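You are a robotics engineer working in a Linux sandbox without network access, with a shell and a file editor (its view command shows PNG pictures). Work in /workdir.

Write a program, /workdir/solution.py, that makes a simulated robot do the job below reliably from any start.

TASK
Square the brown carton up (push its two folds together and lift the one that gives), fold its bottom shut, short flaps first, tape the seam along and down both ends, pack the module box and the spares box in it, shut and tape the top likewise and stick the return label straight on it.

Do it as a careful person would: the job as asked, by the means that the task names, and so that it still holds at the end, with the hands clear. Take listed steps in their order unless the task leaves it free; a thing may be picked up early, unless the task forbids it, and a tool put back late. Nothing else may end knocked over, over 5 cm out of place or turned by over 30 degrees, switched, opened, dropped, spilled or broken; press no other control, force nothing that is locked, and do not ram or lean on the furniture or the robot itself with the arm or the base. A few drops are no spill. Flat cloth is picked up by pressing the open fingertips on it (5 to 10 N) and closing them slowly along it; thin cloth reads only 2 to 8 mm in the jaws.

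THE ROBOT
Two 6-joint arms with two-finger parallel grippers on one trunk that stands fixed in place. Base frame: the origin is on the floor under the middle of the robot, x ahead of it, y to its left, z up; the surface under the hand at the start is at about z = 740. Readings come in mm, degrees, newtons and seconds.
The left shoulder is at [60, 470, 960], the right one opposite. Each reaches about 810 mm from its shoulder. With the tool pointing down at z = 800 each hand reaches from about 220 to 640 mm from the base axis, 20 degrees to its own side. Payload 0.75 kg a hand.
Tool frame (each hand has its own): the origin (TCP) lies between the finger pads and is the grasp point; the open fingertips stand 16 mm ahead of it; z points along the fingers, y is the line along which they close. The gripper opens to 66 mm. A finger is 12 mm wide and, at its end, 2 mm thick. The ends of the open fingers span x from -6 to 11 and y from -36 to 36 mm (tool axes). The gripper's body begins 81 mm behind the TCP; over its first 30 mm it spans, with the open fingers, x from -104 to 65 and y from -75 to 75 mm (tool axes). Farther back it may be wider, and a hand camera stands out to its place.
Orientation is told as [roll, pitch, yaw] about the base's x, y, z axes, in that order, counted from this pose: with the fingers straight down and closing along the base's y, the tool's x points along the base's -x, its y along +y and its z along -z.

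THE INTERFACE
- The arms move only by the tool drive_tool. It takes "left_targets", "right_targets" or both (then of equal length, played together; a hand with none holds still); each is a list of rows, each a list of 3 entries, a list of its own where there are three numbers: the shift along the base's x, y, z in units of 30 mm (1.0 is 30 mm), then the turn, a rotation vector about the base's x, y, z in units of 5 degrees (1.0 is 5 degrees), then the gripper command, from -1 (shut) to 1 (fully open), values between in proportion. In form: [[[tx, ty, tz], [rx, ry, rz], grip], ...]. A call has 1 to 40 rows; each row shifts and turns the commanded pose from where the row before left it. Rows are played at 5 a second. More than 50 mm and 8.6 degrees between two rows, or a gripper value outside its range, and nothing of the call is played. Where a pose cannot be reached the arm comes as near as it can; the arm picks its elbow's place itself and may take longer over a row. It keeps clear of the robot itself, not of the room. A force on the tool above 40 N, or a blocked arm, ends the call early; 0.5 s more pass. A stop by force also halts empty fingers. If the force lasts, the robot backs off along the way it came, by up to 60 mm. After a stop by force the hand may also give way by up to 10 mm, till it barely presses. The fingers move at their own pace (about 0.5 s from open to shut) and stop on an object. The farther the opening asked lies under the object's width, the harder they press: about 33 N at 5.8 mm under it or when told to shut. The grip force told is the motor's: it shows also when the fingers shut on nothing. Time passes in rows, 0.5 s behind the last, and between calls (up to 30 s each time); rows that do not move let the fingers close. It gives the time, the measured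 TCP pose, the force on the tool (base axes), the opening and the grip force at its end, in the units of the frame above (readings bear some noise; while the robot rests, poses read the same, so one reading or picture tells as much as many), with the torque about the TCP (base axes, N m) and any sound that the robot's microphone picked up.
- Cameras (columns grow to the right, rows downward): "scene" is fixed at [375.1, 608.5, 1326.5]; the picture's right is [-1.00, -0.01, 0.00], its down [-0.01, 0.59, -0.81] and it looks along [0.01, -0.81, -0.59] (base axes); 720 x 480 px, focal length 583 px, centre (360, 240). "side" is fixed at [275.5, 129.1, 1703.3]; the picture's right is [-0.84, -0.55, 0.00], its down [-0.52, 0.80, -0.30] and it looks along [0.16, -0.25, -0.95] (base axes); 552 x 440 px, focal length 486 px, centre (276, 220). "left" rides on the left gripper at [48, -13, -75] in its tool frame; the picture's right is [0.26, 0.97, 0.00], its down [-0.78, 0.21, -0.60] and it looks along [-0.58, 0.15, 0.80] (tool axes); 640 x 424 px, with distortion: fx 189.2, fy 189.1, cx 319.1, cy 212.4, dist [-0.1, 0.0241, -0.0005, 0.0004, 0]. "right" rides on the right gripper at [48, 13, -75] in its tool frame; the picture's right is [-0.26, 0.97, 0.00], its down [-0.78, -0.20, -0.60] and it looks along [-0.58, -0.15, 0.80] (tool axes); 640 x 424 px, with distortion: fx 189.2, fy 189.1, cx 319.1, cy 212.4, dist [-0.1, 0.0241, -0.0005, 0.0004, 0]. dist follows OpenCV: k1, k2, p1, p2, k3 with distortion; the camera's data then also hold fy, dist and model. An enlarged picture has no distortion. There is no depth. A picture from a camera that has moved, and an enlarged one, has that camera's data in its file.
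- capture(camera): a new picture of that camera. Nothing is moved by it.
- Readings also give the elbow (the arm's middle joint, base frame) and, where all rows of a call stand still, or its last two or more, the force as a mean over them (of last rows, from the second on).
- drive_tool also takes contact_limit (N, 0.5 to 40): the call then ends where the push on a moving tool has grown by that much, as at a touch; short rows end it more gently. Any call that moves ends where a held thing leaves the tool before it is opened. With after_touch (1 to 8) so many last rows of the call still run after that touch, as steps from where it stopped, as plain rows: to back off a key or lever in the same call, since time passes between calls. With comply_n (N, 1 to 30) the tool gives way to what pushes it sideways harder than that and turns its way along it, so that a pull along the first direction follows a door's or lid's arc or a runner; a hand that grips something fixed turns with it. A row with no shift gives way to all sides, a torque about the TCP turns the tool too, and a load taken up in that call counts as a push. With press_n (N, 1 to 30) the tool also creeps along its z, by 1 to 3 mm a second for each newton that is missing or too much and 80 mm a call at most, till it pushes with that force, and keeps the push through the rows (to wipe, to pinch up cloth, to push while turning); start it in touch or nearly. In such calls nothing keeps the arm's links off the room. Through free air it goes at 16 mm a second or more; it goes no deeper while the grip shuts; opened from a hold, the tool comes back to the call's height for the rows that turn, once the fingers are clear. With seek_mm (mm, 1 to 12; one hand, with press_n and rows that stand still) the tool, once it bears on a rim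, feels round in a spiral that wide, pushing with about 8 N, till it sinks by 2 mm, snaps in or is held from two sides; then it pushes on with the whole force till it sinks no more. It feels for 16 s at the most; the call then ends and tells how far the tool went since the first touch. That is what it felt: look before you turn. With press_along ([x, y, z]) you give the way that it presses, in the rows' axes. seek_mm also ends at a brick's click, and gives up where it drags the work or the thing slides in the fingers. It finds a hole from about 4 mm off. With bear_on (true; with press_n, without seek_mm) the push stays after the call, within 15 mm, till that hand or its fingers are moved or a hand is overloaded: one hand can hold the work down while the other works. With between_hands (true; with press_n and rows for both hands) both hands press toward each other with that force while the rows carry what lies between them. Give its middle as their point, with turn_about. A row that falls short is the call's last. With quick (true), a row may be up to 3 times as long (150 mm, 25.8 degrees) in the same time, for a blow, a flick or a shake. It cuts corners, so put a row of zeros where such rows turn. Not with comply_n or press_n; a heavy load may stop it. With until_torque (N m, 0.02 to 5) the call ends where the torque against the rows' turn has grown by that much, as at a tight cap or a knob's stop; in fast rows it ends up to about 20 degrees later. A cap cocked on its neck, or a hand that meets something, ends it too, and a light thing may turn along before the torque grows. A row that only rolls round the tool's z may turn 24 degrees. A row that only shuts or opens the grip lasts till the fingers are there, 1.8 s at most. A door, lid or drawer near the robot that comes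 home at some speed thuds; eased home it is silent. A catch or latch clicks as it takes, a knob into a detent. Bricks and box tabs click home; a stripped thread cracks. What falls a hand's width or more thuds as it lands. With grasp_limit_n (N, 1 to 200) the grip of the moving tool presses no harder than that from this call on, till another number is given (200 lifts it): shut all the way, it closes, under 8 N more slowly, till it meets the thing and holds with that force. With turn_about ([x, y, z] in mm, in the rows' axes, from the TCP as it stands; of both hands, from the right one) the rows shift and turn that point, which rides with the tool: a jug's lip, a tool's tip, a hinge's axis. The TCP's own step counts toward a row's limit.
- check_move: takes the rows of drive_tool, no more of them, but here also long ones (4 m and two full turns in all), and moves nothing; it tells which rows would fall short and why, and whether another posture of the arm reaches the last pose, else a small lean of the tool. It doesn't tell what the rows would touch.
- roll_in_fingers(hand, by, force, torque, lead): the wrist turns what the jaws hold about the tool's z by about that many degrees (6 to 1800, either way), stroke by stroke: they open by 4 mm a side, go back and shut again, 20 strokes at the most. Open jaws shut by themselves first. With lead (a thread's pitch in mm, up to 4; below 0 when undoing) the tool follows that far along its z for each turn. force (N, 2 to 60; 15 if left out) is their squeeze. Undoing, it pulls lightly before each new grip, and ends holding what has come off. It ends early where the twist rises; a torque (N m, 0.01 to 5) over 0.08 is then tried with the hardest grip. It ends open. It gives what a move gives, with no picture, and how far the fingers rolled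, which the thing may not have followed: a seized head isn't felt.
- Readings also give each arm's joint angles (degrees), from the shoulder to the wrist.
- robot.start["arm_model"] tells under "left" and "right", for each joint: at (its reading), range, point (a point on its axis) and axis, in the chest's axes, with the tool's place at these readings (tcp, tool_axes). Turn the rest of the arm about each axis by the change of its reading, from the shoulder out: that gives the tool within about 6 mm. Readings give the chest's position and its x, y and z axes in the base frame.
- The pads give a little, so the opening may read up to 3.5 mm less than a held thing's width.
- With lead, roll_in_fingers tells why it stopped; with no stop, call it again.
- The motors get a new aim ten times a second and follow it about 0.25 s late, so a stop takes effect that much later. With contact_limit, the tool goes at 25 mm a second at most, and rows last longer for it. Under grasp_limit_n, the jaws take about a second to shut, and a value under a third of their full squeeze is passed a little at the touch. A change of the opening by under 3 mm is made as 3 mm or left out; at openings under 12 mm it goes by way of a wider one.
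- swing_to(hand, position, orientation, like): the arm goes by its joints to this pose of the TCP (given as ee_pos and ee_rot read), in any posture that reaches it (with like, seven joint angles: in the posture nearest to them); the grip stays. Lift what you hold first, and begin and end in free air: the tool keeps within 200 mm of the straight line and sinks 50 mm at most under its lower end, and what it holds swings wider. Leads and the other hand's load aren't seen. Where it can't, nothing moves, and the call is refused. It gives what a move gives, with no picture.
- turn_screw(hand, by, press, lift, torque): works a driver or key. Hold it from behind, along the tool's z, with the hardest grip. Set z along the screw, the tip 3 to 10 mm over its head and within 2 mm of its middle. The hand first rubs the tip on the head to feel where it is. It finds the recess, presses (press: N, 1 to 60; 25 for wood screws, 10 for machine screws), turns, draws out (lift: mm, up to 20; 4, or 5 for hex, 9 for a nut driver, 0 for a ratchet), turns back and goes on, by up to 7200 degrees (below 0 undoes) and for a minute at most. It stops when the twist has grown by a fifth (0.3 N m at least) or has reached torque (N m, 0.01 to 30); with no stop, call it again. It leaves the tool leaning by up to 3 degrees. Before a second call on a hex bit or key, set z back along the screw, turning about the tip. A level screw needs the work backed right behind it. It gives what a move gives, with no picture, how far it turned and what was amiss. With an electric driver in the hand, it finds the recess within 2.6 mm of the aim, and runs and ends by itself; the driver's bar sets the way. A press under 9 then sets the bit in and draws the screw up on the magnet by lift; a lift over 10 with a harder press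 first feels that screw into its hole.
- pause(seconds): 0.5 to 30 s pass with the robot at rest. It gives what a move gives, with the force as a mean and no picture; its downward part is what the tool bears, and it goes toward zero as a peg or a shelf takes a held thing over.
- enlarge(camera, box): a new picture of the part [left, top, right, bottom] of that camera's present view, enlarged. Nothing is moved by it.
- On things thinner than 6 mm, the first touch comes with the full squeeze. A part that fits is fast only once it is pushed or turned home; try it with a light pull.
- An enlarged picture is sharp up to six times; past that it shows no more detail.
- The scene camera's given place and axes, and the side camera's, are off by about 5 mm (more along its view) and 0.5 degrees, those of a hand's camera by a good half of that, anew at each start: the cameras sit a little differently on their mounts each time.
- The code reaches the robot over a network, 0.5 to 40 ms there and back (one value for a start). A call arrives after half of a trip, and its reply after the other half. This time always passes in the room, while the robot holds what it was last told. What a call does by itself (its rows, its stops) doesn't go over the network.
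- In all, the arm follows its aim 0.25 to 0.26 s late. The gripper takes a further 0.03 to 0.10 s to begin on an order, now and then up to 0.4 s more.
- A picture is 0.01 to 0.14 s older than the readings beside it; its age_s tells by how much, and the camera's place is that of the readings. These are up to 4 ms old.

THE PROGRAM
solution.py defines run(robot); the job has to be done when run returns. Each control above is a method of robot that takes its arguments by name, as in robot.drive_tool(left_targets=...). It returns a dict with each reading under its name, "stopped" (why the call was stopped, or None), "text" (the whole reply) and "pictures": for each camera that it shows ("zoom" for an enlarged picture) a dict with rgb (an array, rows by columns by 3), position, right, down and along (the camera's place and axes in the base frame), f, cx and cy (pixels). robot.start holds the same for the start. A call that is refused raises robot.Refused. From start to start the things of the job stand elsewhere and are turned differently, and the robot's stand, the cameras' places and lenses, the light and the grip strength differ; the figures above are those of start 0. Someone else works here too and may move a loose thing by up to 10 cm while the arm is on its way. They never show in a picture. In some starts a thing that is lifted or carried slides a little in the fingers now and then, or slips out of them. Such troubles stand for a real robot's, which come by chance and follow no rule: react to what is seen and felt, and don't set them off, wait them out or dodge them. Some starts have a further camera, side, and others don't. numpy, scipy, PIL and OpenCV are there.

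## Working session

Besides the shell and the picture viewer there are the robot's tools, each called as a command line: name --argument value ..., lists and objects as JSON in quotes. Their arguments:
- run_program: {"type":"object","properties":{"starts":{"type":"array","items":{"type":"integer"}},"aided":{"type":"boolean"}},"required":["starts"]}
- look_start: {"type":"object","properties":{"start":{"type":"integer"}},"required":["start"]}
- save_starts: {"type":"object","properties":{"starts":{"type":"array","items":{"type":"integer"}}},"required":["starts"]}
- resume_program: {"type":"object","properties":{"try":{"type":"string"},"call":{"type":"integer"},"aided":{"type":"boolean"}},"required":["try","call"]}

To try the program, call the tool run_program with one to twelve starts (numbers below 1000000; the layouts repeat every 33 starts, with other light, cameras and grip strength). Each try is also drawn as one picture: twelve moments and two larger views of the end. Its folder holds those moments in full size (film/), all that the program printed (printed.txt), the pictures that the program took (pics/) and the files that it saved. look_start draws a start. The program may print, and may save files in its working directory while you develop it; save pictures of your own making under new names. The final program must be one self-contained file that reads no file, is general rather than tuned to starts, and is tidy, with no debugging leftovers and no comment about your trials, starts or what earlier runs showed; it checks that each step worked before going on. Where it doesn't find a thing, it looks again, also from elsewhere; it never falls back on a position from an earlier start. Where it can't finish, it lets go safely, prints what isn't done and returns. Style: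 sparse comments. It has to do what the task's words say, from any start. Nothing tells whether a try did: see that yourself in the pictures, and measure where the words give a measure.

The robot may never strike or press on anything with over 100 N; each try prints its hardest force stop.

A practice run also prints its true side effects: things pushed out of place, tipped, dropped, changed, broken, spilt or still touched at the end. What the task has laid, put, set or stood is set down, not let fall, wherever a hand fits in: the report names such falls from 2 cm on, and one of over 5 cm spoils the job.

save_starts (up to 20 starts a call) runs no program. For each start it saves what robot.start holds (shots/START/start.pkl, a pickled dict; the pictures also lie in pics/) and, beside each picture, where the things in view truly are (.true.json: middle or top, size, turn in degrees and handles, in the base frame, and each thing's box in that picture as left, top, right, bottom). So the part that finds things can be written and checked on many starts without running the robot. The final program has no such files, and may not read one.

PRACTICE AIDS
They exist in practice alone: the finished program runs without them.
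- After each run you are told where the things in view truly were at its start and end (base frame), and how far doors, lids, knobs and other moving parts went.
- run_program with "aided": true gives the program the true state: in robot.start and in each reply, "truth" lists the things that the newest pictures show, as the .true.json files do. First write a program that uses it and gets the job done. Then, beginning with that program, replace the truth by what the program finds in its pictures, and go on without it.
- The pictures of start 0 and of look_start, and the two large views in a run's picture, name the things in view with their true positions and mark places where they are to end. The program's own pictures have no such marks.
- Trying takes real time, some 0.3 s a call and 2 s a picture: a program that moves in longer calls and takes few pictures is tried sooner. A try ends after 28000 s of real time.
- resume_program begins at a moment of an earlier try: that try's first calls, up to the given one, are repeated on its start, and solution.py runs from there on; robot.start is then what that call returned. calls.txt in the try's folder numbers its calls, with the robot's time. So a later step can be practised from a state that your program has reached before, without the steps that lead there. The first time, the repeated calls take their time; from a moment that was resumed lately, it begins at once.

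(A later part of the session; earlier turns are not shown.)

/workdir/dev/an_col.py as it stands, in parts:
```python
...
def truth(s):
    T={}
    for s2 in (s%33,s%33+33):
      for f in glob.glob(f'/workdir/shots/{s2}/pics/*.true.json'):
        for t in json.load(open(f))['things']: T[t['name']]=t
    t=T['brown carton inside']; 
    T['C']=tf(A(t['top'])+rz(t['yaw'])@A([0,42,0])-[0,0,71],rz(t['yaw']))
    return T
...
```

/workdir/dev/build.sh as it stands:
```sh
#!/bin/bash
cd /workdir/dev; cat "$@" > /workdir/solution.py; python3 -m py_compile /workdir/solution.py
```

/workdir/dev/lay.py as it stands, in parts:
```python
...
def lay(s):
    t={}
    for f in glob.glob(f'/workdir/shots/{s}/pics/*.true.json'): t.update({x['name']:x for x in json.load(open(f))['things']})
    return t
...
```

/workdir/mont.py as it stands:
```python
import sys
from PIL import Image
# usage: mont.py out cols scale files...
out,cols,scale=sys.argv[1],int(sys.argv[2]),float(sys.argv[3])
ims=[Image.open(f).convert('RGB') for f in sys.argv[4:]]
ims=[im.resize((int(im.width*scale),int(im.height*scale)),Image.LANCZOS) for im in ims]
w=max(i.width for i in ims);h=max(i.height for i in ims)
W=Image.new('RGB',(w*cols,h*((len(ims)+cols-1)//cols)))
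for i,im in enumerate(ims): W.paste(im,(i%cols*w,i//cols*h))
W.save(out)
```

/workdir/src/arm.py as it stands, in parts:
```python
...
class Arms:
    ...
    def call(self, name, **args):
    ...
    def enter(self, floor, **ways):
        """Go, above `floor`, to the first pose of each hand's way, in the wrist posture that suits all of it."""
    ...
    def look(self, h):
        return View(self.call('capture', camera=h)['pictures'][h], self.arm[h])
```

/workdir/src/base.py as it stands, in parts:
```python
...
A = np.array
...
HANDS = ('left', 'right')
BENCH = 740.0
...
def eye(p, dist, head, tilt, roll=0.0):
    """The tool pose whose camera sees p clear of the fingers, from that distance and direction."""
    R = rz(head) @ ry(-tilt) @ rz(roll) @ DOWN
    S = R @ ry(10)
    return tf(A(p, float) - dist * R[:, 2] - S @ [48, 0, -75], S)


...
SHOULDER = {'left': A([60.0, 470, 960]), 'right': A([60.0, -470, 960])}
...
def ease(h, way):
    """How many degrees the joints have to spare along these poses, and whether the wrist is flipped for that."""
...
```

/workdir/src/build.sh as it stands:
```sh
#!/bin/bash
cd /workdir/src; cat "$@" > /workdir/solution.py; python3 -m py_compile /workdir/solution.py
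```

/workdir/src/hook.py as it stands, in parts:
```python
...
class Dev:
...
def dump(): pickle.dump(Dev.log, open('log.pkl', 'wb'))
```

```bash
cd /workdir/dev; for f in job2.py job3.py job4.py vis0.py dbg.py lay.py; do echo "#### $f"; cat $f; done
```

```text
#### job2.py
def fork(M, h, k, tilt, roll, out=0., w=40.):
    """Half open fingers astride an upright edge of the carton M; k picks the diagonal."""
    s = SG[h]; head = 90 + 90 * s - 45 * k
    return M @ tool(A([103.5 * s, -73.5 * s * k, 0]) + (w / 2 - out - 6 * abs(cd(tilt))) * rz(head)[:, 0], head, tilt, roll)
def flip_way(M, spot, sense, roll=180, lean=35, high=960):
    d = unit([89.4, -59.4, 0]); y0 = yaw_of(M)
    dy = wrap(spot[2] - (y0 - 67.2), 180)
    p0, p1 = M[:3, 3], A([spot[0], spot[1], TABLE + 167 - (M[2, 3] - TABLE)])
    def pose(s, z): 
        p = p0 + s * (p1 - p0); p[2] = z
        return tf(p, rz(y0 + s * dy) @ rv(sense * 180 * s * d)), 90 - lean * cd(180 * s)
    Ms = [pose(0, p0[2]), pose(0, p0[2] + 50)] + [pose(s, np.interp(s, [0, .15, .7, 1], [p0[2] + 70, high, high, p1[2] + 90])) for s in np.linspace(0, 1, 19)] + [pose(1, p1[2] + 20), pose(1, p1[2])]
    return Ms, {h: [up(fork(M, h, 1, 90 - lean, roll, 45), 60), fork(M, h, 1, 90 - lean, roll, 35)] + [fork(m, h, 1, t, roll) for m, t in Ms] + [fork(Ms[-1][0], h, 1, 90 + lean, roll, 35)] for h in HANDS}
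def flip(b, U, spot):
    M = tf([U[0, 3], U[1, 3], TABLE + 97], U[:3, :3])
    Ms, W = max((flip_way(M, spot, s) for s in (1, -1)), key=lambda w: min(ease(h, w[1][h])[0] for h in HANDS))
    part = lambda i, j: {h: W[h][i:j] for h in HANDS}
    def squeeze(i, f=7):
        d = Ms[i][0][:3, :3] @ unit([89.4, -59.4, 0]); return dict(fl=f * d, fr=-f * d)
    b.go(gl=0.21, gr=0.21); b.enter(floor=900, **W); b.go(**part(1, 2)); b.settle(*HANDS)
    b.go(**part(2, 3), step=6); b.go(**squeeze(0), rows=4, hold=1); true_pose(b)
    b.go(**part(3, 5), step=15); b.snap('s', 'side', centre=M[:3, 3], size=260)
    b.go(**part(5, 14), **squeeze(11)); b.snap('s', 'side', centre=M[:3, 3], size=260)
    b.go(**part(14, -2), **squeeze(-1), hold=1); b.snap('s', 'side', centre=M[:3, 3], size=260)
    b.go(**part(-2, -1), step=6, hold=1); b.snap('s', 'side', centre=M[:3, 3], size=260)
    b.go(**squeeze(0, 0), rows=3); b.go(**part(-1, None), step=10)
    b.go(**{h: up(W[h][-1], 100) for h in HANDS})
    return true_pose(b, tf([spot[0], spot[1], TABLE + 51.5], Ms[-1][0][:3, :3] @ rx(-90)))
def on_flap(U, s, a, x, tilt=0, roll=0, r=45):
    """Fingers astride the long flap at side s, folded in by a."""
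    return U @ tf([0, 71.75 * s, 0], rx(s * a)) @ tool([x, 0, r], 0, tilt, roll)
def back(T, d): return T @ tf([0, 0, -d])
def best(h, ways): return max(ways, key=lambda w: ease(h, w)[0])
def slide(b, U, V):
    Us = [blend(U, V, s) for s in np.linspace(0, 1, 7)]
    R = lambda U, a, roll: on_flap(U, -1, a, 10, -15, roll)
    L = lambda a: on_flap(V, 1, a, -70, 45)
    way = best('right', [[back(R(U, 0, r), 60), R(U, 0, r)] + [up(R(u, 0, r), 4) for u in Us] + [R(V, a, r) for a in range(0, -61, -10)] for r in (0, 180)])
    b.go(gr=0.2, gl=0.2); b.enter(floor=U[2, 3] + 90, right=way); b.go(right=way[1], step=15, hold=1); b.go(gr=-1, rows=4)
    b.go(right=way[2:10], step=20, hold=1); true_pose(b)
    lw = [back(L(0), 60)] + [L(a) for a in range(0, -61, -10)]
    b.say('HIT', [round(apart(l, r, 40, 0)) for l, r in zip(lw[1:], way[9:])])
    b.enter(floor=U[2, 3] + 60, left=lw); b.go(left=lw[1], step=15, hold=1); b.go(gl=-1, rows=4)
    b.go(left=lw[2:], right=way[10:], hold=1); true_pose(b)
    b.go(left=lw[-2:3:-1], right=way[-2:11:-1]); b.go(gl=0.3, gr=0.3, rows=3)
    b.go(**{h: back(b.cmd[h], 60) for h in HANDS}); return true_pose(b)
def thing(b, name):
    t = b.truth[name]; return tf(t['centre'], rz(t['yaw'])), A(t['size'])
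def carry(b, h, P, Q, size, high):
    """Take the box at P from above and set it down at Q."""
    def way(yaw, turn, tilt):
        G = tf(R=rz(yaw)) @ tool([0, 0, size[2] / 2 - 18], 0, tilt); p, q = P @ G, Q @ rz4(turn) @ G
        over = lambda T: up(T, high - tip(T)[2])
        return [up(p, 70), p, over(p), over(q), q]
    w = best(h, [way(y, t, tilt) for y in (0, 180) for t in (0, 180) for tilt in (0,)])
    b.go(**{'g' + h[0]: 1}); b.enter(floor=high, **{h: w}); b.go(**{h: up(w[1], 28)}); b.settle(h)
    b.go(**{h: w[1]}, step=10, hold=1); b.go(**{'g' + h[0]: -1}, rows=6, grasp_limit_n=18)
    b.load[h] = (1.5, np.zeros(3))
    b.go(**{h: w[2]}, step=20, hold=1); b.look(h, 's'); b.report()
    b.go(**{h: w[3]}); b.settle(h); b.go(**{h: up(w[4], 20)}, step=20); b.load[h] = (0, np.zeros(3)); b.go(**{h: w[4]}, step=5, hold=1); b.look(h, 's'); true_pose(b)
    b.go(**{'g' + h[0]: 1}, rows=3, grasp_limit_n=200); b.go(**{h: w[3]}, step=20); b.look(h, 's')
    b.say([(n, t['centre'], t['yaw'], t['tilt']) for n, t in b.now.items() if 'box' in n])
rz4 = lambda a: tf(R=rz(a))
#### job3.py
def shut(b, U, a0):
    ex, ey = U[:3, 0], U[:3, 1]
    def R(a, r=55):
        i, z = arc_at(a, r); return U @ tf([101.75 - i - 33, -3, z - 4 + 16], axes(-EZ, -EX))
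    def L(a):
        i, z = arc_at(a, np.interp(a, [60, 105], [55, 38])); return U @ tool([-101.75 + i - 2, -38, z - 4], 0, np.interp(a, [0, 90], [35, 42]), 90)
    mid = lambda: U @ tf([0, -3, -30 + 16], axes(-EZ, -EX))
    b.go(gl=-1, gr=1); b.enter(floor=U[2, 3] + 82, left=[up(L(-15), 70), L(-15), L(105)], right=[up(R(-12), 50), R(-12), mid()])
    b.go(left=L(-15), right=R(-12)); b.go(left=L(0), right=R(0), step=8)
    b.go(left=L(15), right=R(15), fl=4 * ex, fr=-4 * ex, step=5)
    b.go(left=[L(a) for a in range(30, 106, 15)], right=[R(a) for a in np.linspace(30, 108, 6)], fl=-5 * EZ, fr=-4 * EZ, step=10)
    b.go(right=mid(), step=6, hold=1); B, _, _ = true_pose(b); U = opening(B)
    N = lambda a: on_flap(U, 1, a, -78, 45)
    b.go(left=[L(60), up(L(0), 45)], fl=0 * EZ, fr=-7 * EZ); b.enter(floor=U[2, 3] + 20, left=[up(back(N(a0), 60), 10), N(a0), N(25), N(50)])
    b.go(gl=0.1, rows=2); b.go(left=N(a0), step=15, hold=1); b.go(gl=-1, rows=4); true_pose(b)
    b.go(left=[N(a) for a in np.linspace(a0, 50, 12)], fl=-7 * EZ, hold=1); true_pose(b)
    b.go(right=up(b.cmd['right'], 110), fr=0 * EZ, step=15)
    z = U[2, 3]; B, _, _ = true_pose(b); U = opening(B); U[2, 3] = z; ex, ey = U[:3, 0], U[:3, 1]
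    def F(a):
        i, z = arc_at(a, np.interp(a, [30, 90], [58, 42])); return U @ tool([10, -71.75 + i - np.interp(a, [-30, 0, 30], [18, 7, 2]), z], 150, 25, 180)
    b.go(gr=-1); b.enter(floor=U[2, 3] + 82, right=[up(F(a0 - 15), 50), F(a0 - 15), F(90)]); b.go(right=F(a0 - 15))
    b.go(right=F(a0), step=8); b.go(right=[F(a) for a in np.linspace(a0 + 15, 15, 3)], fl=-4 * ey - 7 * EZ, fr=5 * ey, step=6)
    b.go(right=[F(a) for a in range(30, 91, 10)], left=[N(a) for a in (50, 48, 42, 36, 30, 25, 25)], fl=0 * EZ, fr=-10 * EZ, step=8, hold=1); true_pose(b)
    def H(a):
        i, z = arc_at(a, np.interp(a, [30, 90], [58, 38.5])); return U @ tool([-55, 71.75 - i - 33, z + 2], 0, 40, 0)
    b.go(gl=1, rows=3)
    b.go(left=H(20)); true_pose(b)
    b.go(left=[H(a) for a in range(30, 91, 10)], fl=-14 * EZ, step=8, hold=1); true_pose(b)
    b.go(right=up(b.cmd['right'], 100), fr=0 * EZ)
def tape(b, G):
    B, _, _ = true_pose(b); U = opening(B); ex = U[:3, 0]
    b.go(right=tf([0, -120, 30]) @ b.cmd['right'])
    H = pick_gun(b, G); b.point['right'] = at(H, ROLLER)
    T = lambda X, z, lean: U @ gun_pose([X, 0, z], 180, lean) @ inv(H)
    def see(X, z=0):
        b.snap('s', 'scene', centre=at(U, [X, 0, z]), size=130)
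        b.say('roller', at(inv(U) @ b.pose('right') @ H, ROLLER).round(1))
    b.enter(floor=U[2, 3] + 45, right=[T(150, 0, 25), T(116, -45, 35), T(116, 14, 30), T(0, 14, 0), T(-112, 14, -45), T(-116, -60, -58), T(-116, -60, -30)])
    b.go(right=T(132, -45, 35)); b.settle('right')
    b.go(right=T(115.5, -45, 35), step=5); b.go(fr=-6 * ex, fl=4 * ex - 14 * EZ, rows=4, hold=1); see(100)
    b.go(right=T(115.5, -2, 35), step=6); b.go(right=T(112, 22, 33), fr=-4 * ex, fl=-14 * EZ, step=4)
    b.go(right=T(75, 20, 25), fr=-2 * ex, step=6); b.go(right=T(65, 15.5, 20), fr=-2 * ex - 5 * EZ, rows=3)
    b.go(right=T(25, 15.5, 10), step=8, hold=1); see(30)
    S = lambda z: U @ tool([-70, 55, z], -50, 45, 0)
    b.go(left=up(b.cmd['left'], 30), fl=0 * EZ, step=10); b.go(left=S(35), gl=0)
    b.go(left=S(3.5), step=8); b.go(fl=-16 * EZ, rows=3, hold=1); see(0)
    b.go(right=[T(-50, 15.5, -20), T(-85, 15.5, -45)], step=8, hold=1); see(-80)
    b.go(right=[T(-112, 15, -50), T(-124, 3, -55), T(-124, -20, -58)], fr=0 * EZ, fl=-3 * ex - 16 * EZ, step=5, hold=1); see(-100)
    b.go(right=T(-115.5, -20, -58), fr=6 * ex, rows=4, hold=1)
    b.go(right=T(-115.5, -60, -58), step=4, hold=1); see(-100, -30)
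    b.go(right=T(-115.5, -60, -30), turn=3, hold=1)
    b.go(right=T(-140, -60, -35), fr=0 * ex, fl=-10 * EZ, step=8); see(-100, -30)
    b.go(right=[T(-140, 50, -25), T(0, 70, 0)]); b.go(right=tf([0, -150, 30]) @ b.cmd['right'])
    put_gun(b, G)
    b.go(left=up(b.cmd['left'], 15), fl=0 * EZ, step=5); b.go(left=up(b.cmd['left'], 45), gl=1)
#### job4.py
def label(b, P, U):
    """P: the label on the feeder, y from its free end inward."""
    def pinch(P, y, z=0, tilt=68, roll=90): return P @ tool([0, y, z], 90, tilt, roll)
    Q = U @ tf([0, -33, 3.5], rz(-90))
    way = best('left', [[pinch(P, -100, 60, roll=r), pinch(P, -70, 8, roll=r), pinch(P, -35, roll=r), pinch(P, -45, 50, roll=r), pinch(P, -100, 100, roll=r), pinch(Q, -35, 70, roll=r), pinch(Q, -35, 3, roll=r)] for r in (90, -90)])
    b.go(gl=-0.2); b.enter(floor=800, left=way); b.go(left=way[1]); b.settle('left'); b.look('left', 's')
    b.go(left=way[2], step=8, hold=1); b.go(gl=-1, rows=4); b.look('left', 's'); tell(b)
    b.go(left=pinch(P, -36, 12), step=4, hold=1); b.snap('s', 'side', centre=P[:3, 3], size=110); tell(b)
    b.go(left=way[3], step=6, hold=1); b.snap('s', 'side', centre=P[:3, 3], size=110); tell(b)
    b.go(left=way[4], step=15, hold=1); b.look('left', 's'); tell(b)
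    b.go(left=way[5], hold=2); b.settle('left'); b.look('left', 's'); tell(b)
    b.enter(floor=900, right=[eye(at(U, [0, -33, 40]), 200, 90, 60)]); zoom(b, 'right', at(U, [0, -33, 40]), 110, 's'); tell(b)
def tell(b): b.say([(t['centre'], t['yaw'], t['tilt'], t['size'], t['foot_top_z']) for n, t in b.now.items() if n == 'return label'])
#### vis0.py

HUES = {'card': (0.23, 0.33), 'bench': (-0.25, 0.13), 'green': (-0.62, 0.40), 'tape': (0.42, 0.78), 'pink': (0.42, -0.06), 'blue': (-0.45, -0.36), 'pale': (-0.17, -0.15), 'grey': (0.0, 0.02)}
KINDS = list(HUES) + ['dark']
K = {k: i for i, k in enumerate(KINDS)}
def classes(rgb):
    x = cv2.GaussianBlur(rgb.astype(np.float32), (0, 0), 0.7)
    l = np.log(x + 4.0)
    ab = np.stack([l[..., 0] - l[..., 1], l[..., 1] - l[..., 2]], -1)
    top = x.max(-1)
    scale = np.clip((top / (top + 12.0)) / 0.89, 0.3, 1.0)[..., None]
    d = np.stack([((ab - A(c, np.float32) * scale)**2).sum(-1) for c in HUES.values()], -1)
    p = np.exp(-(d - d.min(-1, keepdims=True)) / (2 * 0.07**2))
    p /= p.sum(-1, keepdims=True)
    dark = np.clip((75 - top) / 20, 0, 1) * (p[..., K['grey']] + p[..., K['pale']])
    keep = 1 - np.clip((75 - top) / 20, 0, 1)
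    p[..., K['grey']] *= keep; p[..., K['pale']] *= keep
    return np.concatenate([p, dark[..., None]], -1).astype(np.float32)

BOXF = A([[0, 1, 3, 2], [4, 6, 7, 5], [0, 4, 5, 1], [2, 3, 7, 6], [0, 2, 6, 4], [1, 5, 7, 3]])
CUBE = A([[x, y, z] for x in (0, 1) for y in (0, 1) for z in (0, 1)], float)
def block(T, lo, hi):
    return at(T, lo + CUBE * (A(hi, float) - lo))[BOXF]

def cast(quads, o, d):
    """Nearest face and depth met by each ray."""
    n = np.cross(quads[:, 2] - quads[:, 0], quads[:, 3] - quads[:, 1])
    den = d @ n.T
    t = ((quads[:, 0] - o) * n).sum(1) / np.where(np.abs(den) < 1e-9, 1e-9, den)
    hit = t > 0
    for i in range(4):
        m = np.cross(n, quads[:, (i + 1) % 4] - quads[:, i])
        hit &= ((o - quads[:, i]) * m).sum(1) + t * (d @ m.T) >= 0
    t = np.where(hit, t, np.inf)
    f = t.argmin(1); t = t.min(1)
    return np.where(np.isfinite(t), f, -1), t

def sample(img, uv):
    return cv2.remap(img, uv[..., 0].astype(np.float32), uv[..., 1].astype(np.float32), cv2.INTER_LINEAR, borderMode=cv2.BORDER_REPLICATE)

def edge_points(v, T, quads, kinds, gap=6.0):
    """Points on the model's visible edges, with the kind of surface on either side."""
    a, b = quads.reshape(-1, 3), np.roll(quads, -1, 1).reshape(-1, 3)
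    o = T[:3, 3]
    span = np.linalg.norm(b - a, axis=1) * v.f / np.maximum(np.linalg.norm((a + b) / 2 - o, axis=1), 60)
    n = np.minimum(span / gap + 0.5, 40).astype(int)
    e = np.repeat(np.arange(len(a)), n)
    s = (np.arange(len(e)) - np.repeat(np.cumsum(n) - n, n) + 0.5) / np.repeat(n, n)
    X = a[e] + s[:, None] * (b - a)[e]
    d = (X - o) @ T[:3, :3]
    uv = v.project(X, T)
    H, W = v.rgb.shape[:2]
    ok = (d[:, 2] > 0.4 * np.linalg.norm(d, axis=1)) & (uv > 4).all(1) & (uv < [W - 5, H - 5]).all(1)
    e, s, X, uv = e[ok], s[ok], X[ok], uv[ok]
    if not len(e): return None
    tan = v.project(X + 0.01 * (b - a)[e], T) - uv
    nrm = tan[:, ::-1] * [1, -1] / np.maximum(np.linalg.norm(tan, axis=1, keepdims=True), 1e-9)
    inward = v.project(X + 0.01 * (quads.mean(1)[e // 4] - X), T) - uv
    nrm *= np.where((inward * nrm).sum(1) > 0, -1, 1)[:, None]
    f_in, _ = cast(quads, o, v.rays(uv - 0.05 * nrm, T))
    f_out, t_out = cast(quads, o, v.rays(uv + 0.05 * nrm, T))
    ok = f_in == e // 4
    fn = np.cross(quads[:, 2] - quads[:, 0], quads[:, 3] - quads[:, 1])
    fn /= np.maximum(np.linalg.norm(fn, axis=1, keepdims=True), 1e-9)
    k_in, k_out = kinds[e // 4], np.where(f_out < 0, -1, kinds[f_out])
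    ok &= (k_in != k_out) | (np.abs((fn[e // 4] * fn[f_out]).sum(1)) < 0.7)
    ok &= (f_out < 0) | (t_out > ((X - o) @ T[:3, 2]) + 1.0) | (e // 4 < f_out)
    return e[ok], s[ok], uv[ok], nrm[ok], k_in[ok], k_out[ok]

def find_edges(v, uv, nrm, k_in, k_out, reach):
    """Offset along each normal to the edge in the picture, and how clear it is."""
    if not hasattr(v, 'cls'): v.cls = classes(v.rgb); v.lin = cv2.GaussianBlur(v.rgb.astype(np.float32), (0, 0), 0.6)
    w = 4
    t = np.arange(-reach - w, reach + w + 1.0)
    P = uv[:, None] + t[None, :, None] * nrm[:, None]
    side = nrm[:, None, ::-1] * [1, -1]
    C = np.concatenate([sample(v.cls[..., i:i + 3], P) for i in range(0, len(KINDS), 3)], -1)
    I = (sample(v.lin, P) + sample(v.lin, P + side) + sample(v.lin, P - side)) / 3
    i = np.arange(len(uv))
    def halves(m):
        c = np.cumsum(np.concatenate([np.zeros_like(m[:, :1]), m], 1), 1) / w
        return c[:, w:-w - 1] - c[:, :-2 * w - 1], c[:, 2 * w + 1:] - c[:, w + 1:-w]
    own, lost = halves(C[i, :, k_in])
    hidden = halves(C[..., K['dark']])[1]
    other = np.where((k_out >= 0)[:, None], halves(C[i, :, k_out])[1], np.where((k_in == K['dark'])[:, None], halves(C[..., K['bench']])[1], 1 - lost - hidden))
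    L = np.log(I + 8)
    G = np.linalg.norm(L[:, w + 1:len(t) - w + 1] - L[:, w - 1:-w - 1], axis=-1)
    same = (k_in == k_out)[:, None]
    score = np.where(same, np.minimum(own, lost) * np.clip(G / 0.3, 0, 0.7) * (reach <= 5), own * other * (0.6 + 0.4 * np.tanh(G / 0.4)))
    tt = t[w:-w]
    j = (score * np.exp(-0.5 * (tt / (1.6 * reach))**2)).argmax(1)
    D = np.linalg.norm(I[:, w + 1:len(t) - w + 1] - I[:, w - 1:-w - 1], axis=-1)**2
    near = np.abs(np.arange(len(tt))[None] - j[:, None]) <= 2
    off = (D * near * tt).sum(1) / np.maximum((D * near).sum(1), 1e-6)
    return off, score[i, j]

def nudge(T, x, about=None):
    c = T[:3, 3] if about is None else about
    R = rv(x[3:6])
    return tf(c + R @ (T[:3, 3] - c) + x[:3], R @ T[:3, :3])

def fit(views, scene, x0, sigma, reaches=(20, 12, 6, 3, 3), start=None):
    """Fit parameters x so that scene(x) = (faces, kinds, camera poses) lies on the edges in the pictures."""
    x0, sigma = A(x0, float), A(sigma, float)
    x = x0.copy() if start is None else A(start, float)
    for reach in reaches:
        Q, kinds, Ts = scene(x)
        obs, seen = [], 0
        for k, (v, T) in enumerate(zip(views, Ts)):
            E = edge_points(v, T, Q, kinds)
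            if E is None or not len(E[0]): continue
            e, s, uv, nrm, k_in, k_out = E
            off, sc = find_edges(v, uv, nrm, k_in, k_out, reach)
            ok = sc > 0.3
            seen += (k_in != k_out).sum()
            obs.append((k, e[ok], s[ok, None], (uv + off[:, None] * nrm)[ok], nrm[ok], sc[ok]))
        if not sum(len(o[1]) for o in obs): return x, dict(n=0, seen=seen, rms=9.0, cov=np.diag(sigma**2))
        def miss(x):
            Q, _, Ts = scene(x)
            a, b = Q.reshape(-1, 3), np.roll(Q, -1, 1).reshape(-1, 3)
            return np.concatenate([((views[k].project(a[e] + s * (b - a)[e], Ts[k]) - uv) * n).sum(1) for k, e, s, uv, n, _ in obs])
        sc = np.concatenate([o[5] for o in obs])
        r0 = miss(x)
        J = np.column_stack([(miss(x + 0.01 * np.eye(len(x))[i]) - r0) / 0.01 for i in range(len(x))])
        dx = np.zeros(len(x))
        for c in np.geomspace(reach, max(0.6, reach / 8), 8):
            wt = sc / (1 + ((r0 + J @ dx) / c)**2)**2 / max(1.5, reach / 3)**2
            H = (J.T * wt) @ J + np.diag(sigma**-2.0)
            dx = -np.linalg.solve(H, (J.T * wt) @ r0 + (x - x0) / sigma**2)
        x = x + dx
    r = r0 + J @ dx
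    good = np.abs(r) < 1.5
    return x, dict(n=int(good.sum()), seen=int(seen), rms=float(np.sqrt(np.mean(r[good]**2))) if good.any() else 9.0, cov=np.linalg.inv(H))
#### dbg.py

def overlay(v, T, Q, kinds, col=(255, 0, 255), img=None, scale=1):
    img = cv2.resize(v.rgb, None, fx=scale, fy=scale, interpolation=cv2.INTER_CUBIC) if img is None else img
    E = edge_points(v, T, Q, kinds, gap=3)
    if E is not None:
        for u in E[2]: cv2.circle(img, tuple((((u + 0.5) * scale - 0.5) * 16).round().astype(int)), 10, col, -1, cv2.LINE_AA, 4)
    return img
def mont(ims, cols, fn='/tmp/m.png'):
    h = max(i.shape[0] for i in ims); w = max(i.shape[1] for i in ims)
    W = np.zeros((h * ((len(ims) + cols - 1) // cols), w * cols, 3), np.uint8)
    for i, im in enumerate(ims): W[i // cols * h:i // cols * h + im.shape[0], i % cols * w:i % cols * w + im.shape[1]] = im
    cv2.imwrite(fn, W[..., ::-1])
def pic(e): return View(list(e['r']['pictures'].values())[0])
#### lay.py
import json,glob,numpy as np,cv2
def lay(s):
    t={}
    for f in glob.glob(f'/workdir/shots/{s}/pics/*.true.json'): t.update({x['name']:x for x in json.load(open(f))['things']})
    return t
if __name__=='__main__':
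    ims=[]
    for s in range(33):
        t=lay(s); im=np.full((150,270,3),255,np.uint8)
        P=lambda p:np.c_[(500-np.array(p)[:,1])*.2,(850-np.array(p)[:,0])*.2].astype(np.int32)
        def rect(c,yaw,x0,x1,y0,y1,col):
            a=np.radians(yaw);R=np.array([[np.cos(a),-np.sin(a)],[np.sin(a),np.cos(a)]])
            cv2.fillPoly(im,[P(np.array([[x0,y0],[x1,y0],[x1,y1],[x0,y1]])@R.T+c[:2])],col)
        for x in (200,300,400,500,600): cv2.line(im,(0,int((850-x)*.2)),(270,int((850-x)*.2)),(225,225,225))
        for y in (0,-470,470): cv2.line(im,(int((500-y)*.2),0),(int((500-y)*.2),150),(225,225,225))
        for n,x in t.items():
            if n=='brown carton': rect(x['centre'],x['yaw'],-103,243,-119,119,(90,140,190))
            elif 'carton' not in n and 'size' in x and 'label'!=n[-5:]:
                col={'module box':(180,140,230),'spares box':(60,160,60),'label feeder':(50,50,50),'blue tape gun':(220,120,30),'leaflet':(170,170,170)}.get(n,(0,0,255))
                rect(x['centre'],x['yaw'],-x['size'][0]/2,x['size'][0]/2,-x['size'][1]/2,x['size'][1]/2,col)
        cv2.putText(im,str(s),(2,14),0,.5,(0,0,0)); cv2.rectangle(im,(0,0),(269,149),(0,0,0)); ims.append(im)
    ims+=[ims[0]*0]*2
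    cv2.imwrite('/tmp/m.png',np.vstack([np.hstack(ims[i:i+5]) for i in range(0,35,5)]))
```

```bash
cd /workdir; python3 mont.py /tmp/m.png 2 1.0 shots/0/pics/000_scene.png shots/16/pics/000_scene.png shots/5/pics/000_scene.png shots/27/pics/000_scene.png; ls shots/0/pics shots/5/pics; for s in $(seq 0 39); do ls shots/$s/pics | grep -c side; done | tr '\n' ' '; cd dev; python3 -c "
from lay import lay
import json
t=lay(0)
for n,x in t.items(): print(n, {k:v for k,v in x.items() if k not in ('name','box')})
" | cut -c1-330
```

```text
shots/0/pics:
000_left.json
000_left.png
000_left.true.json
000_right.json
000_right.png
000_right.true.json
000_scene.json
000_scene.png
000_scene.true.json
000_side.json
000_side.png
000_side.true.json

shots/5/pics:
000_left.json
000_left.png
000_left.true.json
000_right.json
000_right.png
000_right.true.json
000_scene.json
000_scene.png
000_scene.true.json
000_side.json
000_side.png
000_side.true.json
3 3 3 3 3 3 3 3 3 3 3 3 3 3 3 3 3 3 3 3 3 3 3 3 3 3 3 3 3 3 3 3 3 3 3 3 3 3 3 3 brown carton {'centre': [447.0, -181.0, 742.0], 'size': [200.0, 96.0, 4.0], 'yaw': -125.0, 'tilt': 0, 'foot_top_z': [740.0, 743.0]}
module box {'centre': [360.0, -5.0, 755.0], 'size': [160.0, 52.0, 30.0], 'yaw': -3.0, 'tilt': 0, 'foot_top_z': [740.0, 770.0]}
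brown carton inside {'top': [413.0, -157.0, 813.0], 'size': [188.0, 128.0], 'yaw': -125.0}
spares box {'centre': [361.0, 160.0, 756.0], 'size': [95.0, 50.0, 32.0], 'yaw': 100.0, 'tilt': 0, 'foot_top_z': [740.0, 772.0]}
return label {'centre': [484.0, 142.0, 815.0], 'size': [64.0, 100.0, 0.0], 'yaw': -106.0, 'tilt': 0, 'foot_top_z': [814.0, 816.0]}
label feeder {'centre': [516.0, 133.0, 777.0], 'size': [120.0, 118.0, 75.0], 'yaw': -106.0, 'tilt': 0, 'foot_top_z': [740.0, 815.0]}
brown carton back bottom flap {'centre': [298.0, -247.0, 751.0], 'handles': [[257.0, -257.0, 751.0]], 'moves': 'turns', 'axis': [-0.58, -0.82, 0.0], 'pivot': [327.0, -267.0, 751.0], 'now': 0.0, 'shut_open': [90.0, 0.0]}
brown carton left bottom flap {'centre': [399.0, -110.0, 748.0], 'handles': [[364.0, -113.0, 749.0]], 'moves': 'turns', 'axis': [-0.58, -0.82, 0.03], 'pivot': [428.0, -131.0, 748.0], 'now': 0.0, 'shut_open': [90.0, 0.0]}
brown carton front bottom flap {'centre': [379.0, -133.0, 742.0], 'handles': [[375.0, -90.0, 742.0]], 'moves': 'turns', 'axis': [0.58, 0.82, 0.0], 'pivot': [408.0, -153.0, 742.0], 'now': 0.0, 'shut_open': [90.0, 0.0]}
brown carton back wall {'centre': [366.0, -295.0, 751.0], 'moves': 'turns', 'axis': [-0.82, 0.58, 0.0], 'pivot': [308.0, -377.0, 749.0], 'now': 178.0, 'shut_open': [90.0, 0.0]}
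brown carton left wall {'centre': [464.0, -156.0, 748.0], 'moves': 'turns', 'axis': [-0.82, 0.58, 0.0], 'pivot': [424.0, -214.0, 749.0], 'now': 2.0, 'shut_open': [90.0, 0.0]}
brown carton back top flap {'centre': [435.0, -344.0, 751.0], 'handles': [[457.0, -359.0, 751.0]], 'moves': 'turns', 'axis': [0.58, 0.82, 0.0], 'pivot': [405.0, -323.0, 751.0], 'now': 0.0, 'shut_open': [90.0, 0.0]}
brown carton left top flap {'centre': [530.0, -203.0, 748.0], 'handles': [[552.0, -218.0, 748.0]], 'moves': 'turns', 'axis': [0.58, 0.82, -0.03], 'pivot': [501.0, -182.0, 748.0], 'now': 0.0, 'shut_open': [90.0, 0.0]}
brown carton front top flap {'centre': [515.0, -229.0, 742.0], 'handles': [[538.0, -245.0, 742.0]], 'moves': 'turns', 'axis': [-0.58, -0.82, 0.0], 'pivot': [486.0, -209.0, 742.0], 'now': 0.0, 'shut_open': [90.0, 0.0]}
power socket {'centre': [375.0, 310.0, 749.0], 'size': [28.0, 16.0, 18.0], 'yaw': 3.0, 'tilt': 0, 'foot_top_z': [740.0, 758.0]}
guide pin {'centre': [440.0, 310.0, 753.0], 'size': [15.0, 15.0, 26.0], 'yaw': -87.0, 'tilt': 0, 'foot_top_z': [740.0, 766.0]}
```

View /tmp/m.png

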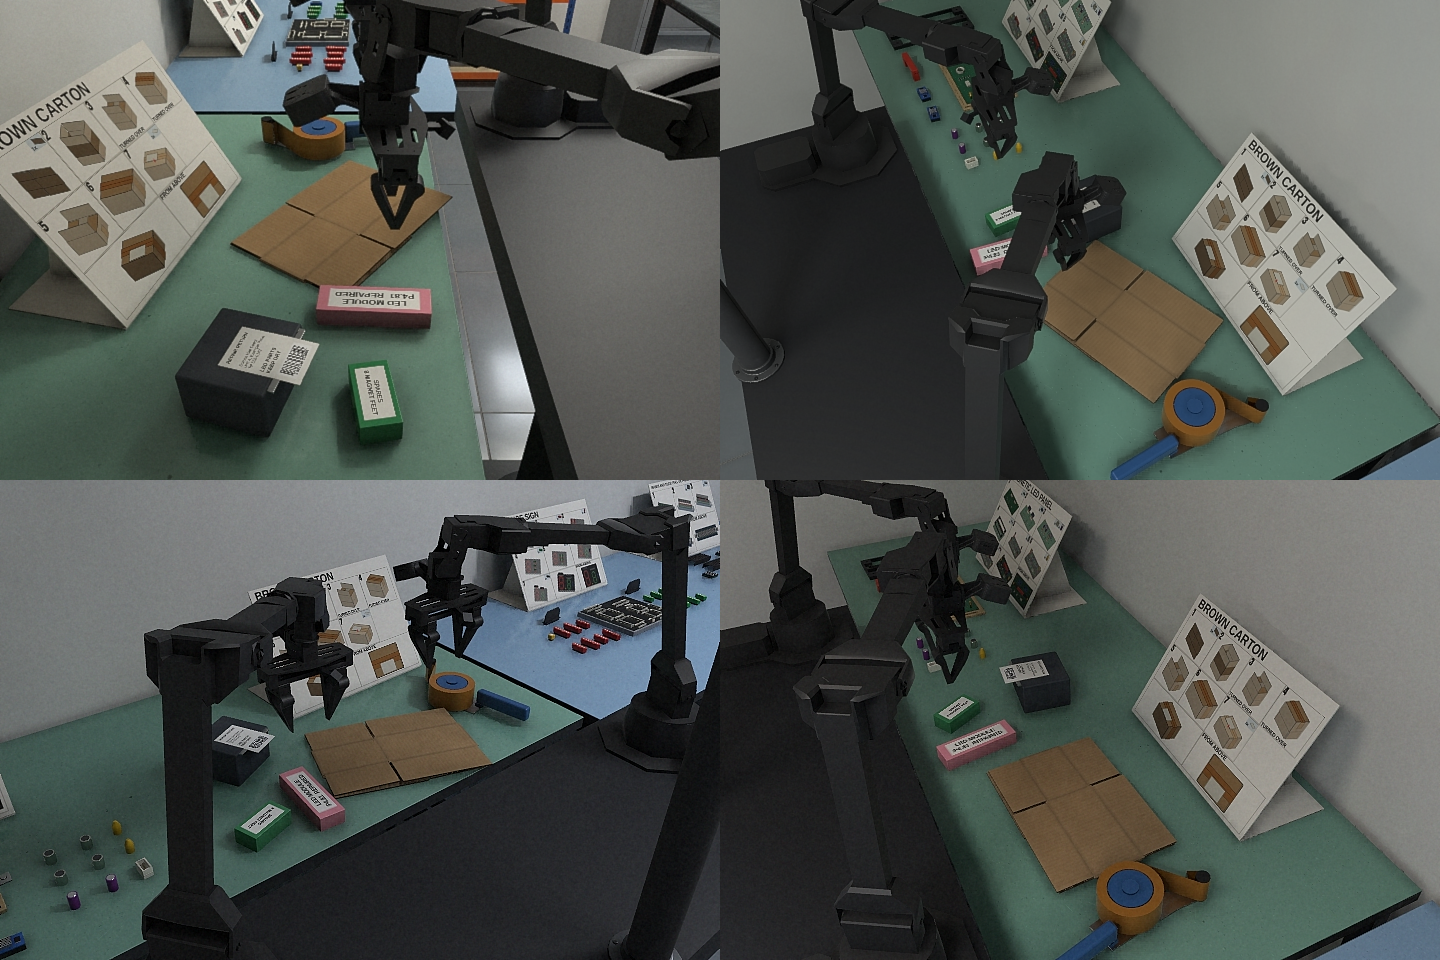

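```bash
cd /workdir/src; cat > t_sv.py <<'EOF'
SURVEY = [(((400, 220), 400, -10, 10, 0), ((380, -200), 400, 20, 10, 0)),
          (((400, 120), 400, -40, 25, 80), ((400, -170), 400, 80, 30, 50)),
          (((420, 100), 400, -10, 30, -70), ((400, -170), 380, 100, 35, -70)),
          (((400, -80), 400, -90, 30, -90), ((460, -480), 360, 0, 8, 0)),
          (((400, -120), 400, -80, 35, 0), ((450, -450), 380, -10, 25, 90)),
          (((400, -80), 380, -100, 40, 110), ((400, -300), 400, 100, 30, 150)),
          (((350, 20), 330, -50, 5, 90), ((400, -350), 380, 60, 35, 0))]
def run(robot):
    b = Arms(robot)
    try:
        for i, pair in enumerate(SURVEY):
            b.enter(920, **{h: [eye([*p, BENCH], *r)] for h, (p, *r) in zip(HANDS, pair)})
            for h in HANDS: b.look(h)
            if i in (1, 3): b.call('capture', camera='scene')
        Dev.tag = 'near'
        for h, n in (('right', 'blue tape gun'), ('left', 'return label'), ('left', 'module box'), ('left', 'spares box')):
            g = Dev.truth.get(n)
            if not g: continue
            p = A(g['centre']); d = p - SHOULDER[h]; head = np.degrees(np.arctan2(d[1], d[0]))
            for tilt in (10, 25, 40):
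                T = eye(p, 240, head, tilt)
                if ease(h, [T])[0] > 5:
                    b.enter(880, **{h: [T]}); b.look(h); break
    finally: dump()
EOF
./build.sh base.py arm.py view.py hook.py t_sv.py
```

```text
(no output)
```

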